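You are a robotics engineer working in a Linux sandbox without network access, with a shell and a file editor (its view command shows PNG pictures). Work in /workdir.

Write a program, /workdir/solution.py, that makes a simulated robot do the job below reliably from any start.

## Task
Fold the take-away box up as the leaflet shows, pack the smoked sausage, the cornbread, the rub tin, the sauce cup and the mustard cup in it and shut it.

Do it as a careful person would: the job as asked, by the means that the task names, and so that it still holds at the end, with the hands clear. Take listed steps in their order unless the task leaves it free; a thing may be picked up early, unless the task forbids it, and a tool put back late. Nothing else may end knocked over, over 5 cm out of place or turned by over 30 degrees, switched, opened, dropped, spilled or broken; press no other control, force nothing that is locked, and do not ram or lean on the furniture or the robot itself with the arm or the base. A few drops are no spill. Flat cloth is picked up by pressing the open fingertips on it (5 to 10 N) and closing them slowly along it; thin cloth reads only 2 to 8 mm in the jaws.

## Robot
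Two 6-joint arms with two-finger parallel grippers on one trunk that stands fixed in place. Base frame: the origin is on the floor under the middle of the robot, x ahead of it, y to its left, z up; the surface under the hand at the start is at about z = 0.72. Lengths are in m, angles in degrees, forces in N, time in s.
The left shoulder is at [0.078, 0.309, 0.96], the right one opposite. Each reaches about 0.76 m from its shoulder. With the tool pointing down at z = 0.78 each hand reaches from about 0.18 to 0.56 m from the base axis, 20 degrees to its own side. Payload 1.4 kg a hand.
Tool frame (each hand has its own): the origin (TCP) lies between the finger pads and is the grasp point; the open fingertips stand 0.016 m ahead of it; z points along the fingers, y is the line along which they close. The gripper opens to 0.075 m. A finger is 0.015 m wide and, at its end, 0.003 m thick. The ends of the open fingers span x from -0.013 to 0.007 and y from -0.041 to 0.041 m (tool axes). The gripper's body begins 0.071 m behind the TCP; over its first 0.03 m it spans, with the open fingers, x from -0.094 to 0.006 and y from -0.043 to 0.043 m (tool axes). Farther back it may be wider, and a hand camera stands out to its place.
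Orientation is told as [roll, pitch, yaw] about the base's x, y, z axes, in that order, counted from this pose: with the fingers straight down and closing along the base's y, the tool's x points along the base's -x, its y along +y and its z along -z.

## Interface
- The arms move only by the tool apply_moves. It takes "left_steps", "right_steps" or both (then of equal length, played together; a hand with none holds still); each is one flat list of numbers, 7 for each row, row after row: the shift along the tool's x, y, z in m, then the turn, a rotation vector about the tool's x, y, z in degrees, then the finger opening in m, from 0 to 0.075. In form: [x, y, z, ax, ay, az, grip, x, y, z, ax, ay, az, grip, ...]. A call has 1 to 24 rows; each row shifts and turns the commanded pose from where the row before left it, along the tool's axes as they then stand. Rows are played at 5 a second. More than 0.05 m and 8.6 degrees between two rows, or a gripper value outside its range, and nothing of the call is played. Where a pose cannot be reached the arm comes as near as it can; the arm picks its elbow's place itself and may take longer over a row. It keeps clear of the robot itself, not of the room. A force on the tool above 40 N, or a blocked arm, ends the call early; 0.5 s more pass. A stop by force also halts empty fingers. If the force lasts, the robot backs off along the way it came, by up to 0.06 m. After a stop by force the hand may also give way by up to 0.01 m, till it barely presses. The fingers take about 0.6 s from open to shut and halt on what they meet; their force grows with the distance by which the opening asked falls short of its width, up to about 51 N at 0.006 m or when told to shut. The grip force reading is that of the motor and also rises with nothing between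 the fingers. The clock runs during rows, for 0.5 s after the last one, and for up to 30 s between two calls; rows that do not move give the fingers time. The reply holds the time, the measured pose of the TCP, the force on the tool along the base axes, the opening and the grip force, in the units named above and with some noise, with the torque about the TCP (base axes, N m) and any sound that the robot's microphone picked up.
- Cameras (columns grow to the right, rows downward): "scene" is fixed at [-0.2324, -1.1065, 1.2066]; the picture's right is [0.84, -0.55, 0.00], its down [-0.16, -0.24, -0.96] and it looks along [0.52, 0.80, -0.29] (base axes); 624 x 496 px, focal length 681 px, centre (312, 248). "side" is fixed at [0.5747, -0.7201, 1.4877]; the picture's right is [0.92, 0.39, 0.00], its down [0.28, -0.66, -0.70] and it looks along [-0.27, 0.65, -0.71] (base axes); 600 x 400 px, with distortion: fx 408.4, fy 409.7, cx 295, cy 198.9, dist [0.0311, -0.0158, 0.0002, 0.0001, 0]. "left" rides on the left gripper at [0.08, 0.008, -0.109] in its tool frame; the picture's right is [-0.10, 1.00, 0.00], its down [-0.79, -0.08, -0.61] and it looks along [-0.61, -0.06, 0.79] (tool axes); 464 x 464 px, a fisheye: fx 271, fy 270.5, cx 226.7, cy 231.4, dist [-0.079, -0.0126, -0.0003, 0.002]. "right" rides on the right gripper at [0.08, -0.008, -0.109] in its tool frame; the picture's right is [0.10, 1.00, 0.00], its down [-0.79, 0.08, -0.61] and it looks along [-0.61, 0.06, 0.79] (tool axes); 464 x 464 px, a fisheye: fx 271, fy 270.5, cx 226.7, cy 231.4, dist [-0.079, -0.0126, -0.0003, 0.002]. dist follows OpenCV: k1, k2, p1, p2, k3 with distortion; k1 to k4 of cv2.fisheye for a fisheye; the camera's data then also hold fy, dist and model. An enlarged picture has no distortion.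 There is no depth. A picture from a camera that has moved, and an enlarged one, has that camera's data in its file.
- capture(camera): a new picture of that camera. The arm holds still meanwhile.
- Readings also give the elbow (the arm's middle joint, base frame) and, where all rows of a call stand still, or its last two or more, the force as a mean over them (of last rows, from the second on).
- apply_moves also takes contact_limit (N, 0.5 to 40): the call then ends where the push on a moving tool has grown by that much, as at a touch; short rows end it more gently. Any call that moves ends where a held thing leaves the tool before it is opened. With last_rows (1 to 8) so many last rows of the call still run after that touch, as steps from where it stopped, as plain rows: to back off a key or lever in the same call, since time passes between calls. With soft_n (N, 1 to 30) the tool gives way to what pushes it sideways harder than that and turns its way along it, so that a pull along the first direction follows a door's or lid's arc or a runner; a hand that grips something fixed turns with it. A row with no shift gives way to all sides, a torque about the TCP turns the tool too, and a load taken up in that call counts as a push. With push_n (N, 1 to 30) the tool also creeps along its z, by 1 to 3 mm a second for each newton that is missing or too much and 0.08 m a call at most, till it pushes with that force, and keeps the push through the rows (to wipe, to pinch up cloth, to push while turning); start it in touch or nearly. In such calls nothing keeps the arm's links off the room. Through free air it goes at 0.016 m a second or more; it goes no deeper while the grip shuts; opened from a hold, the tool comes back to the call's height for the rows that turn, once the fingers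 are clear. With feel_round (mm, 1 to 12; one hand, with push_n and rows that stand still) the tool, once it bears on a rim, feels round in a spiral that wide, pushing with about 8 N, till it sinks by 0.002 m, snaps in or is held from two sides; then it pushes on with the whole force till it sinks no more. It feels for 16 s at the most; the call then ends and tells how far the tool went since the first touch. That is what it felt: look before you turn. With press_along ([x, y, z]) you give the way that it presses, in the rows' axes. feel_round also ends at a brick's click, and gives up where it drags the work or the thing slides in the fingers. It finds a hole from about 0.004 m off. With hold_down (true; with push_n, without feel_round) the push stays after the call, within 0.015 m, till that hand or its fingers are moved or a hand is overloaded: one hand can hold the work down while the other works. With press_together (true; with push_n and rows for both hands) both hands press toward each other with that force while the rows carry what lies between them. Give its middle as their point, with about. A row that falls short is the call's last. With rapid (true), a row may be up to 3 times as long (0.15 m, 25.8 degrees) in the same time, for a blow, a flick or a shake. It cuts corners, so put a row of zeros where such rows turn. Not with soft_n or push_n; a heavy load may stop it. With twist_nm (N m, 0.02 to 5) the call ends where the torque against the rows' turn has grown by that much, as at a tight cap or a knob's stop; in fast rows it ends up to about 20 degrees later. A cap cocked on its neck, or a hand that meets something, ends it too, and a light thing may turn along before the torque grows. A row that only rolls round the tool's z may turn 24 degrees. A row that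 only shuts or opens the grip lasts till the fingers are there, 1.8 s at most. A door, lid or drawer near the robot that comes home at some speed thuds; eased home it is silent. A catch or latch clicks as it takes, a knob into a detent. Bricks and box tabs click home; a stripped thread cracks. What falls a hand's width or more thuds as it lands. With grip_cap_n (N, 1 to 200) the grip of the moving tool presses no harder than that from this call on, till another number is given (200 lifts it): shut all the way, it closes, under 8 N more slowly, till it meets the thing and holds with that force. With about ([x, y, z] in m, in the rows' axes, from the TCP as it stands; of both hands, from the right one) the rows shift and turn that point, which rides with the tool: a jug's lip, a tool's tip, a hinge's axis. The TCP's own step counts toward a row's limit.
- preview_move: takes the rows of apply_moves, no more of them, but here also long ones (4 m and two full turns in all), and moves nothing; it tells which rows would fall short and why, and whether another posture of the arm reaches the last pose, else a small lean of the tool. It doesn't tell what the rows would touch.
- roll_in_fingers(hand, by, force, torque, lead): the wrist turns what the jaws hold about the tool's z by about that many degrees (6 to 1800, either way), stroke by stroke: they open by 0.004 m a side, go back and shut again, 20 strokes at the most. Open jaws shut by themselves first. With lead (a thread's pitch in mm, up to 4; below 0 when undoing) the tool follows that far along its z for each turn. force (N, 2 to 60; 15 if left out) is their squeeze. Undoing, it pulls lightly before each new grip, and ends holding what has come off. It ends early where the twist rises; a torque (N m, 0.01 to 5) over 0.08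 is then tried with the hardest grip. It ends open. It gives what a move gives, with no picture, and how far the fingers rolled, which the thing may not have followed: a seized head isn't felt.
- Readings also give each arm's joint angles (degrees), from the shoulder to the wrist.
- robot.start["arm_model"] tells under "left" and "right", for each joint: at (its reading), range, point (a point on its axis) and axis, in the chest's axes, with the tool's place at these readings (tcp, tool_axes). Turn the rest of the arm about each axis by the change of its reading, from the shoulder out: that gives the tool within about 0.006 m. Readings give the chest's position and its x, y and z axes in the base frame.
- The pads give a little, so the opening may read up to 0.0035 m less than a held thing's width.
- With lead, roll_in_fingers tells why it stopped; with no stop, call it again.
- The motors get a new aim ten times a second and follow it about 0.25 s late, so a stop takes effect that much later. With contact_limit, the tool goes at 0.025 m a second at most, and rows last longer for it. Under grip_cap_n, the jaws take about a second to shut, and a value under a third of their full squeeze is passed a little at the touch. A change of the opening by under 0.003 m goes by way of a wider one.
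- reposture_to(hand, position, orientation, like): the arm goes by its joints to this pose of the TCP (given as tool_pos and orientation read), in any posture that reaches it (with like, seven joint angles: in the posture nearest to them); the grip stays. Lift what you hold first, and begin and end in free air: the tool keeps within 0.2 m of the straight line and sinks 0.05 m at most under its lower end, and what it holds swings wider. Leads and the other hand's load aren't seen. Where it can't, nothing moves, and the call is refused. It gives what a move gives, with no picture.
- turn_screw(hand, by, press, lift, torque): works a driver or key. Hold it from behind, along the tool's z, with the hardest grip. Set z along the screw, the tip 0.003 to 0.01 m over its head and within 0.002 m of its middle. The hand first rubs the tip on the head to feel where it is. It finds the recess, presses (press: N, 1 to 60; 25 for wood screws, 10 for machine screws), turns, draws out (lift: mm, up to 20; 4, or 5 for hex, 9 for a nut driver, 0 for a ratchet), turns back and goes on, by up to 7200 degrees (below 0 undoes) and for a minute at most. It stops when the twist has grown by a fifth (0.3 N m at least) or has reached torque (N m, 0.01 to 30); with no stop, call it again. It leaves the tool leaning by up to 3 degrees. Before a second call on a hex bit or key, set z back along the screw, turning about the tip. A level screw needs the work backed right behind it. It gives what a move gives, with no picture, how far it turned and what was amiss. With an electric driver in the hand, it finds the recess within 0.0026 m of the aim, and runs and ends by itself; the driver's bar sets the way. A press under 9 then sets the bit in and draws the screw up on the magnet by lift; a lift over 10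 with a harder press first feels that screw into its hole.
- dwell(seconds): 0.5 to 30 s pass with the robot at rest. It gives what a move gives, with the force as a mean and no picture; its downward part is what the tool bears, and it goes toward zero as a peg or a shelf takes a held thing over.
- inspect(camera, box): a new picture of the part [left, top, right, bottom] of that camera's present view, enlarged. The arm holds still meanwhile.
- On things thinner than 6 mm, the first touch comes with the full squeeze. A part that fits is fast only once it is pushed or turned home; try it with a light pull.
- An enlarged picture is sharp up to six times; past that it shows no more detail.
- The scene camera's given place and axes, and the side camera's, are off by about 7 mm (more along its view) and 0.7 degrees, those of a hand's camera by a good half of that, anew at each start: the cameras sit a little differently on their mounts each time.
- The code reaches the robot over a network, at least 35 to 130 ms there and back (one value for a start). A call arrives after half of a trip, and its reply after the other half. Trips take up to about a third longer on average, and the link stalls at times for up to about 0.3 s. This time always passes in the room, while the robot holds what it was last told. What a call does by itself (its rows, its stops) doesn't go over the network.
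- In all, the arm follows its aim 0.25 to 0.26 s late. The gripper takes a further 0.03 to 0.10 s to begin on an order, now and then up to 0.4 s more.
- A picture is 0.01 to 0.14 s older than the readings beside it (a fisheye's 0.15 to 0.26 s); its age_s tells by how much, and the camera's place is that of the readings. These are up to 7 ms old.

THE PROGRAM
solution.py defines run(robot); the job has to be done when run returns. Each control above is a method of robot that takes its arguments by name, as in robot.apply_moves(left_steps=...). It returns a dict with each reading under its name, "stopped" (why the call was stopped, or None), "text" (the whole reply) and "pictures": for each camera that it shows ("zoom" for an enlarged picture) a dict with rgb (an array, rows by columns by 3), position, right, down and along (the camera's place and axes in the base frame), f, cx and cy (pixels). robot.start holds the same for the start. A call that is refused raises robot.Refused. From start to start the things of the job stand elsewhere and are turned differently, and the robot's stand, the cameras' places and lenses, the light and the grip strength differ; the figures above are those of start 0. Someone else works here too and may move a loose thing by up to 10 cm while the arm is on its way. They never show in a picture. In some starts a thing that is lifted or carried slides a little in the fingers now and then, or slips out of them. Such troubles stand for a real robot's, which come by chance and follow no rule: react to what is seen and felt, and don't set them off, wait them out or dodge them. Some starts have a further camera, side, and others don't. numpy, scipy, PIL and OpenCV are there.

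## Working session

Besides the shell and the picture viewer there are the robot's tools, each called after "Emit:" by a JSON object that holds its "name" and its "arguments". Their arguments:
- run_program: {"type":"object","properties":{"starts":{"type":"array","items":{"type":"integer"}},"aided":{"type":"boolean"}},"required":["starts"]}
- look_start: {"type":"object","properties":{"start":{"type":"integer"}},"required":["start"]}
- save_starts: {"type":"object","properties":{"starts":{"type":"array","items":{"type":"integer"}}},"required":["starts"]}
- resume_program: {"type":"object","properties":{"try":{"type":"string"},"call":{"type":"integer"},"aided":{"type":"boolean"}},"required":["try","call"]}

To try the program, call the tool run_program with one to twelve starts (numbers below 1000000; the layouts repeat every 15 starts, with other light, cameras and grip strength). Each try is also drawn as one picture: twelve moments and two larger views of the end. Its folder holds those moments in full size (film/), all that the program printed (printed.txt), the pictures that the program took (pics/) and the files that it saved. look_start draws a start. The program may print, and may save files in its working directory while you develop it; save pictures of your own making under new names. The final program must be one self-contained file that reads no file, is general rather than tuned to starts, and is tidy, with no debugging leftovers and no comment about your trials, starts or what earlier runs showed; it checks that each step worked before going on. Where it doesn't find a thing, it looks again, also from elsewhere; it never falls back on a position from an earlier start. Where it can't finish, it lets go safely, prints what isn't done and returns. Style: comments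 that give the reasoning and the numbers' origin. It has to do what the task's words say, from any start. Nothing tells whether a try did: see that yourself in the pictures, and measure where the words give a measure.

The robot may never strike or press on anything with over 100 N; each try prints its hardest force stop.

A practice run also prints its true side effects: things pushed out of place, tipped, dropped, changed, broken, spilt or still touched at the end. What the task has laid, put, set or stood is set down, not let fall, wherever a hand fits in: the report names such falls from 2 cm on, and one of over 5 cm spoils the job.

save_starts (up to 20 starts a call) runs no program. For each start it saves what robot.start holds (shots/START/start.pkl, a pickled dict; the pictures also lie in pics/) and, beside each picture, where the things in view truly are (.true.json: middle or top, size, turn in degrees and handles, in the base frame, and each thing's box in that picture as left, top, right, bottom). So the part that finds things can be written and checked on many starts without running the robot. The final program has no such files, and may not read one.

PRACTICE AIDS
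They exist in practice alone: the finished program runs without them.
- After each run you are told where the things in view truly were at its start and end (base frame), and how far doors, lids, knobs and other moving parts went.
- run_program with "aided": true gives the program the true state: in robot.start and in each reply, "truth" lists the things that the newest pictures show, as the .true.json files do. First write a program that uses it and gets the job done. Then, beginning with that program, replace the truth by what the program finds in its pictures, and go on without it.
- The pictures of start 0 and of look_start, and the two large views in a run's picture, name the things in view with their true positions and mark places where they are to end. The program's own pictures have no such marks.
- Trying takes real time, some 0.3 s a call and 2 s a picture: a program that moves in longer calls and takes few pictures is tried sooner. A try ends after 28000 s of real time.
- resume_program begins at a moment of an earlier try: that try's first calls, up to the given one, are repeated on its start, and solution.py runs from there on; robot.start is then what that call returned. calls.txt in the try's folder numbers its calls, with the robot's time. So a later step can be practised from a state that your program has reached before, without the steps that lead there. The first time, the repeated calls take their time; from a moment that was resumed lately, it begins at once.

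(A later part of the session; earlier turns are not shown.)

```bash
cd /workdir && ls && wc -l src/*.py && cat mk.sh
```

```text
e5.py
last.sh
mk.sh
mont.py
off.py
offl.py
old
pics
place.py
runs
shots
show_truth.py
solution.py
src
start0
t1.py
t10.py
t11.py
t12.py
t13.py
t14.py
t15.py
t2.py
t3.py
t4.py
t5.py
t6.py
t7.py
t8.py
t9.py
tmp
  179 src/arm.py
   40 src/box.py
  107 src/cam.py
   82 src/dev.py
  482 src/job.py
   96 src/kin.py
  147 src/late.py
  140 src/plan.py
  176 src/see.py
 1449 total
#!/bin/bash
# usage: [R=NNN:mark] ./mk.sh test.py
cd /workdir; cat src/kin.py src/arm.py src/box.py src/plan.py src/cam.py src/see.py src/job.py src/late.py src/dev.py "$@" > solution.py
if [ -n "$R" ]; then d=$(ls -d runs/${R%%:*}*|head -1); f=/workdir/$d/mark_${R##*:}.pkl; echo "RESUME='$f'" >> solution.py; echo $d $(grep "MARK ${R##*:} " $d/log.txt); else echo "RESUME=None" >> solution.py; fi
```

```bash
cd /workdir && cat src/box.py src/plan.py
```

```text
# ---------------------------------------------------------------- the box

# Box frame: origin on the table under the floor's middle, y toward the lid, x across. Panels are given as they
# lie in the flat blank: parent, a point on the crease, the way the panel extends from it, and its outline.
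CARD = 0.003
PANELS = {'floor': (None, None, None, [(-.1015, -.089), (.1015, -.089), (.1015, .089), (-.1015, .089)])}
for name, parent, y0, y1, w0, w1 in (('front', 'floor', -.089, -.142, .102, .102), ('top', 'front', -.142, -.149, .0985, .0985),
                                     ('inner', 'top', -.149, -.1997, .0985, .096), ('back', 'floor', .089, .142, .102, .102),
                                     ('lid', 'back', .142, .310, .097, .097), ('flap', 'lid', .310, .356, .095, .082)):
    PANELS[name] = (parent, (0, y0), (0, np.sign(y0)), [(-w0, y0), (w0, y0), (w1, y1), (-w1, y1)])
for x, tag in ((1, '+'), (-1, '-')):
    PANELS['side' + tag] = ('floor', (.1015 * x, 0), (x, 0), np.multiply([(.1015, -.0857), (.1545, -.0857), (.1545, .0857), (.1015, .0857)], (x, 1)))
    for y, end in ((-1, 'front ear'), (1, 'back ear')):
        PANELS[end + tag] = ('side' + tag, (.129 * x, .0857 * y), (0, y),
                             np.multiply([(.105, .0857), (.153, .0857), (.153, .126), (.141, .1455), (.105, .1455)], (x, y)))
    PANELS['wing' + tag] = ('lid', (.097 * x, .242), (x, 0), np.multiply(
        [(.097, .149), (.108, .152), (.122, .164), (.134, .18), (.142, .198), (.142, .286), (.097, .304)], (x, 1)))


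def unfold(angles):
    """For each panel, the transform from its place in the flat blank to its place at these crease angles (degrees)."""
    T = {'floor': np.eye(4)}
    for name, (parent, point, out, _) in PANELS.items():
        if parent:
            p = np.array([*point, CARD / 2])
            R = rv(rad(angles.get(name, 0)) * np.array([out[1], -out[0], 0.0]))
            T[name] = T[parent] @ pose(p - R @ p, R)
    return T


def slabs(B, angles, without=()):
    """The panels as (pose, half size) of cuboids in the base frame."""
    out = []
    for name, T in unfold(angles).items():
        if name not in without:
            low, high = np.min(PANELS[name][3], 0), np.max(PANELS[name][3], 0)
            out.append((B @ T @ pose([*(low + high) / 2, CARD / 2]), np.array([*(high - low) / 2, CARD / 2])))
    return out


# ---------------------------------------------------------------- choosing postures

# The arm as balls: link (see frames), centre, radius, and which finger the ball rides on.
BALLS = np.array(
    [[4, x, f * y, z, r, f] for x, y, z, r in ((0, .002, .011, .005), (-.002, .003, .001, .007), (0, .005, -.01, .007), (-.014, .005, -.011, .007),
                                              (0, .006, -.023, .008), (-.025, .006, -.023, .008),
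                                              (-.003, .01, -.04, .011), (-.045, .01, -.04, .011), (-.007, .013, -.055, .014),
                                              (-.045, .013, -.057, .014), (-.082, .013, -.056, .014)) for f in (1, -1)]
    + [[4, x, y, -.081, .018, 0] for x in (-.08, -.044, -.008) for y in (-.043, 0, .043)]
    + [[4, .088, 0, -.115, .018, 0], [4, .055, 0, -.11, .009, 0], [4, .025, 0, -.11, .01, 0],
       [3, 0, 0, .045, .032, 0], [3, 0, 0, 0, .03, 0], [2, -.035, 0, .068, .03, 0], [2, -.068, 0, .068, .034, 0], [2, 0, 0, 0, .046, 0],
       [1, 0, 0, .19, .031, 0], [1, 0, 0, .13, .034, 0], [1, -.012, 0, .07, .042, 0], [1, 0, 0, 0, .052, 0]])
RADII = BALLS[:, 4]
FINGERTIPS = 4
TABLE = 0.72
TRUNK = (pose([0, 0, 0.835]), np.array([0.162, 0.45, 0.035]))


def balls(q, s, width):
    F = np.stack(frames(q, s), -3)[..., BALLS[:, 0].astype(int), :, :]
    return apply(F, BALLS[:, 1:4] + np.multiply.outer(np.multiply.outer(width, BALLS[:, 5]), [0, 0.5, 0]))


def gaps(C, cuboids):
    """Each ball's distance from the nearest of the cuboids."""
    best = np.full(C.shape[:-1], 1.0)
    for T, half in cuboids:
        d = np.abs((C - T[:3, 3]) @ T[:3, :3]) - half
        best = np.minimum(best, norm(np.maximum(d, 0)) + np.minimum(d.max(-1), 0))
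    return best - RADII


def body_gap(C):
    column = norm(np.stack([C[..., 0] - 0.06, np.abs(C[..., 1]) - 0.3, np.maximum(C[..., 2] - 0.99, 0)], -1)) - 0.07 - RADII
    return np.minimum(gaps(C, [TRUNK]), column)[..., :-4].min(-1)


def arm_gap(C, D):
    C, D = np.float32(C), np.float32(D)
    d2 = (C * C).sum(-1)[..., :, None] + (D * D).sum(-1)[..., None, :] - 2 * C @ np.swapaxes(D, -1, -2)
    return (np.sqrt(np.maximum(d2, 0)) - np.float32(RADII[:, None] + RADII)).min((-1, -2))


def short(gap, least, ample):
    """Cost of a clearance: nothing when ample, 1 at the least that will do, steeply more below."""
    u = np.maximum((ample - gap) / (ample - least), 0)
    return u * u + 20 * np.maximum(u - 1, 0)


def attitudes(leans=(0, 12, 24, 36, 48), step=15):
    """Tool orientations: every spin about the fingers, leaning by these angles from straight down toward every side."""
    tilts = [rv(rad(lean) * np.array([np.cos(a), np.sin(a), 0])) for lean in leans
             for a in np.linspace(0, 2 * np.pi, min(16, 1 + int(lean * 0.6)), endpoint=False)]
    return (np.array(tilts)[:, None] @ RZ(np.arange(0, 360, step)) @ DOWN).reshape(-1, 3, 3)


def tip_at(p, R, at=TIP):
    return pose(p - mul(R, at), R)


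class Plan:
    """One arm's way through some poses T (box frame), with the arm's balls C at each, and its cost."""

    def __init__(self, arm, T, q, C, cost, index, grip):
        self.arm, self.T, self.q, self.C, self.cost, self.index, self.grip = arm, T, q, C, cost, index, grip


def options(arm, T, width, cost=0.0, card=(), fixed=(), keep=40, frame=np.eye(4), pushes=None):
    """The best of the candidate ways T (way, step, 4, 4) for this arm. card holds the box's slabs at each step; the
    fingertips may touch those, and the table. fixed are things to keep well clear of."""
    q, room = ik(T, arm.s)
    room = room.min(1)
    index = np.flatnonzero((room > rad(2.5)) & (np.abs(np.diff(q, axis=1)).max((1, 2), initial=0) < 1.2))
    q = q[index]
    C = balls(q, arm.s, width)
    cost = np.broadcast_to(cost, len(T))[index] + short(room[index], rad(3), rad(14)) + short(body_gap(C).min(1), 0.018, 0.04)
    cost += short((C[..., 2] - RADII - TABLE)[..., FINGERTIPS:].min((1, 2)), 0.003, 0.01)
    cost += short(gaps(C, fixed).min((1, 2)), 0.008, 0.03)
    if len(card):
        near = np.min([gaps(C[:, i], cuboids) for i, cuboids in enumerate(card)], 0)
        cost += short(near[:, FINGERTIPS:FINGERTIPS + 4].min(1), -0.003, 0.004) + short(near[:, FINGERTIPS + 4:FINGERTIPS + 12].min(1), 0.002, 0.012)
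        cost += short(near[:, FINGERTIPS + 12:].min(1), 0.008, 0.025)
    plans = [Plan(arm, inv(frame) @ T[index[i]], q[i], C[i], cost[i], index[i], np.ravel(width)[0]) for i in np.argsort(cost)[:keep]]
    for plan in plans if pushes is not None else ():
        # The robot keeps the commanded arms apart, and under a push they lie beyond the real ones.
        driven = np.array([q + arm.bend(q, push, TIP) for q, push in zip(plan.q, pushes)])
        plan.C = np.r_[plan.C, balls(driven, arm.s, width)]
        plan.cost += short(0.11 - norm(fk(driven, arm.s)[:, :3, 3] - fk(plan.q, arm.s)[:, :3, 3]).max(), 0.015, 0.05)
    return plans


def effort(plan):
    """A slight cost for getting there, so that an arm doesn't swing round for nothing."""
    return 0.12 * np.abs(plan.q[0] - plan.arm.qd).max()


def alone(plans):
    return min(((plan.cost + effort(plan), plan) for plan in plans), key=lambda best: best[0], default=(np.inf,))


def pair(first, second):
    """The cost, and the plan of the first list and the one of the second, whose arm stands still, that go best together."""
    best = (np.inf,)
    if first and second:
        D = np.array([b.C[-3::2] for b in second])
        costs = np.array([b.cost + effort(b) for b in second])
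        for a in sorted(first, key=lambda plan: plan.cost):
            hope = np.flatnonzero(a.cost + effort(a) + costs < best[0])
            # The last pose is mostly the nearest, so it sorts out most pairs at little cost.
            for C, keep in ((a.C[-1:], 10), (a.C, 1)):
                total = a.cost + effort(a) + costs[hope] + short(arm_gap(C[:, None, None], D[hope]).min((0, 2)), 0.02, 0.05)
                hope = hope[np.argsort(total)[:keep]]
            if len(hope) and total.min() < best[0]:
                best = (total.min(), a, second[hope[0]])
    return best


def route(arm, goal, cuboids, others, margin=0.015):
    """Joint angles to swing through to the goal, clear of the cuboids, the table and the other arm's balls; else None."""
    start = arm.qd

    def slack(q):
        C = balls(q, arm.s, arm.grip)
        return np.minimum.reduce([gaps(C, cuboids).min(-1) - margin, (C[..., 2] - RADII).min(-1) - TABLE - 0.02,
                                  body_gap(C) - 0.025, arm_gap(C, others) - 0.025])

    need = min(0, slack(np.array([start, goal])).min() - 0.002)
    t = np.linspace(0, 1, 22)[:, None]
    if slack(start + t * (goal - start)).min() >= need:
        return [goal]
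    rng = np.random.default_rng(0)
    for spread in (0.15, 0.3, 0.55):
        via = start + rng.uniform(0.1, 0.9, (150, 1)) * (goal - start) + rng.normal(size=(150, 6)) * spread * [1, 0.7, 0.7, 1, 1, 1.5]
        via = np.clip(via, LIMITS[0] + 0.1, LIMITS[1] - 0.1)
        via = via[(slack(via) > 0) & (ik(fk(via, arm.s), arm.s)[1] > 0.05) & (np.abs(via[:, 4] - np.pi / 2) < 1.2)]
        for v in sorted(via, key=lambda v: norm(v - start) + norm(v - goal))[:50]:
            if slack(np.r_[start + t * (v - start), v + t * (goal - v)]).min() >= need:
                return [v, goal]
```

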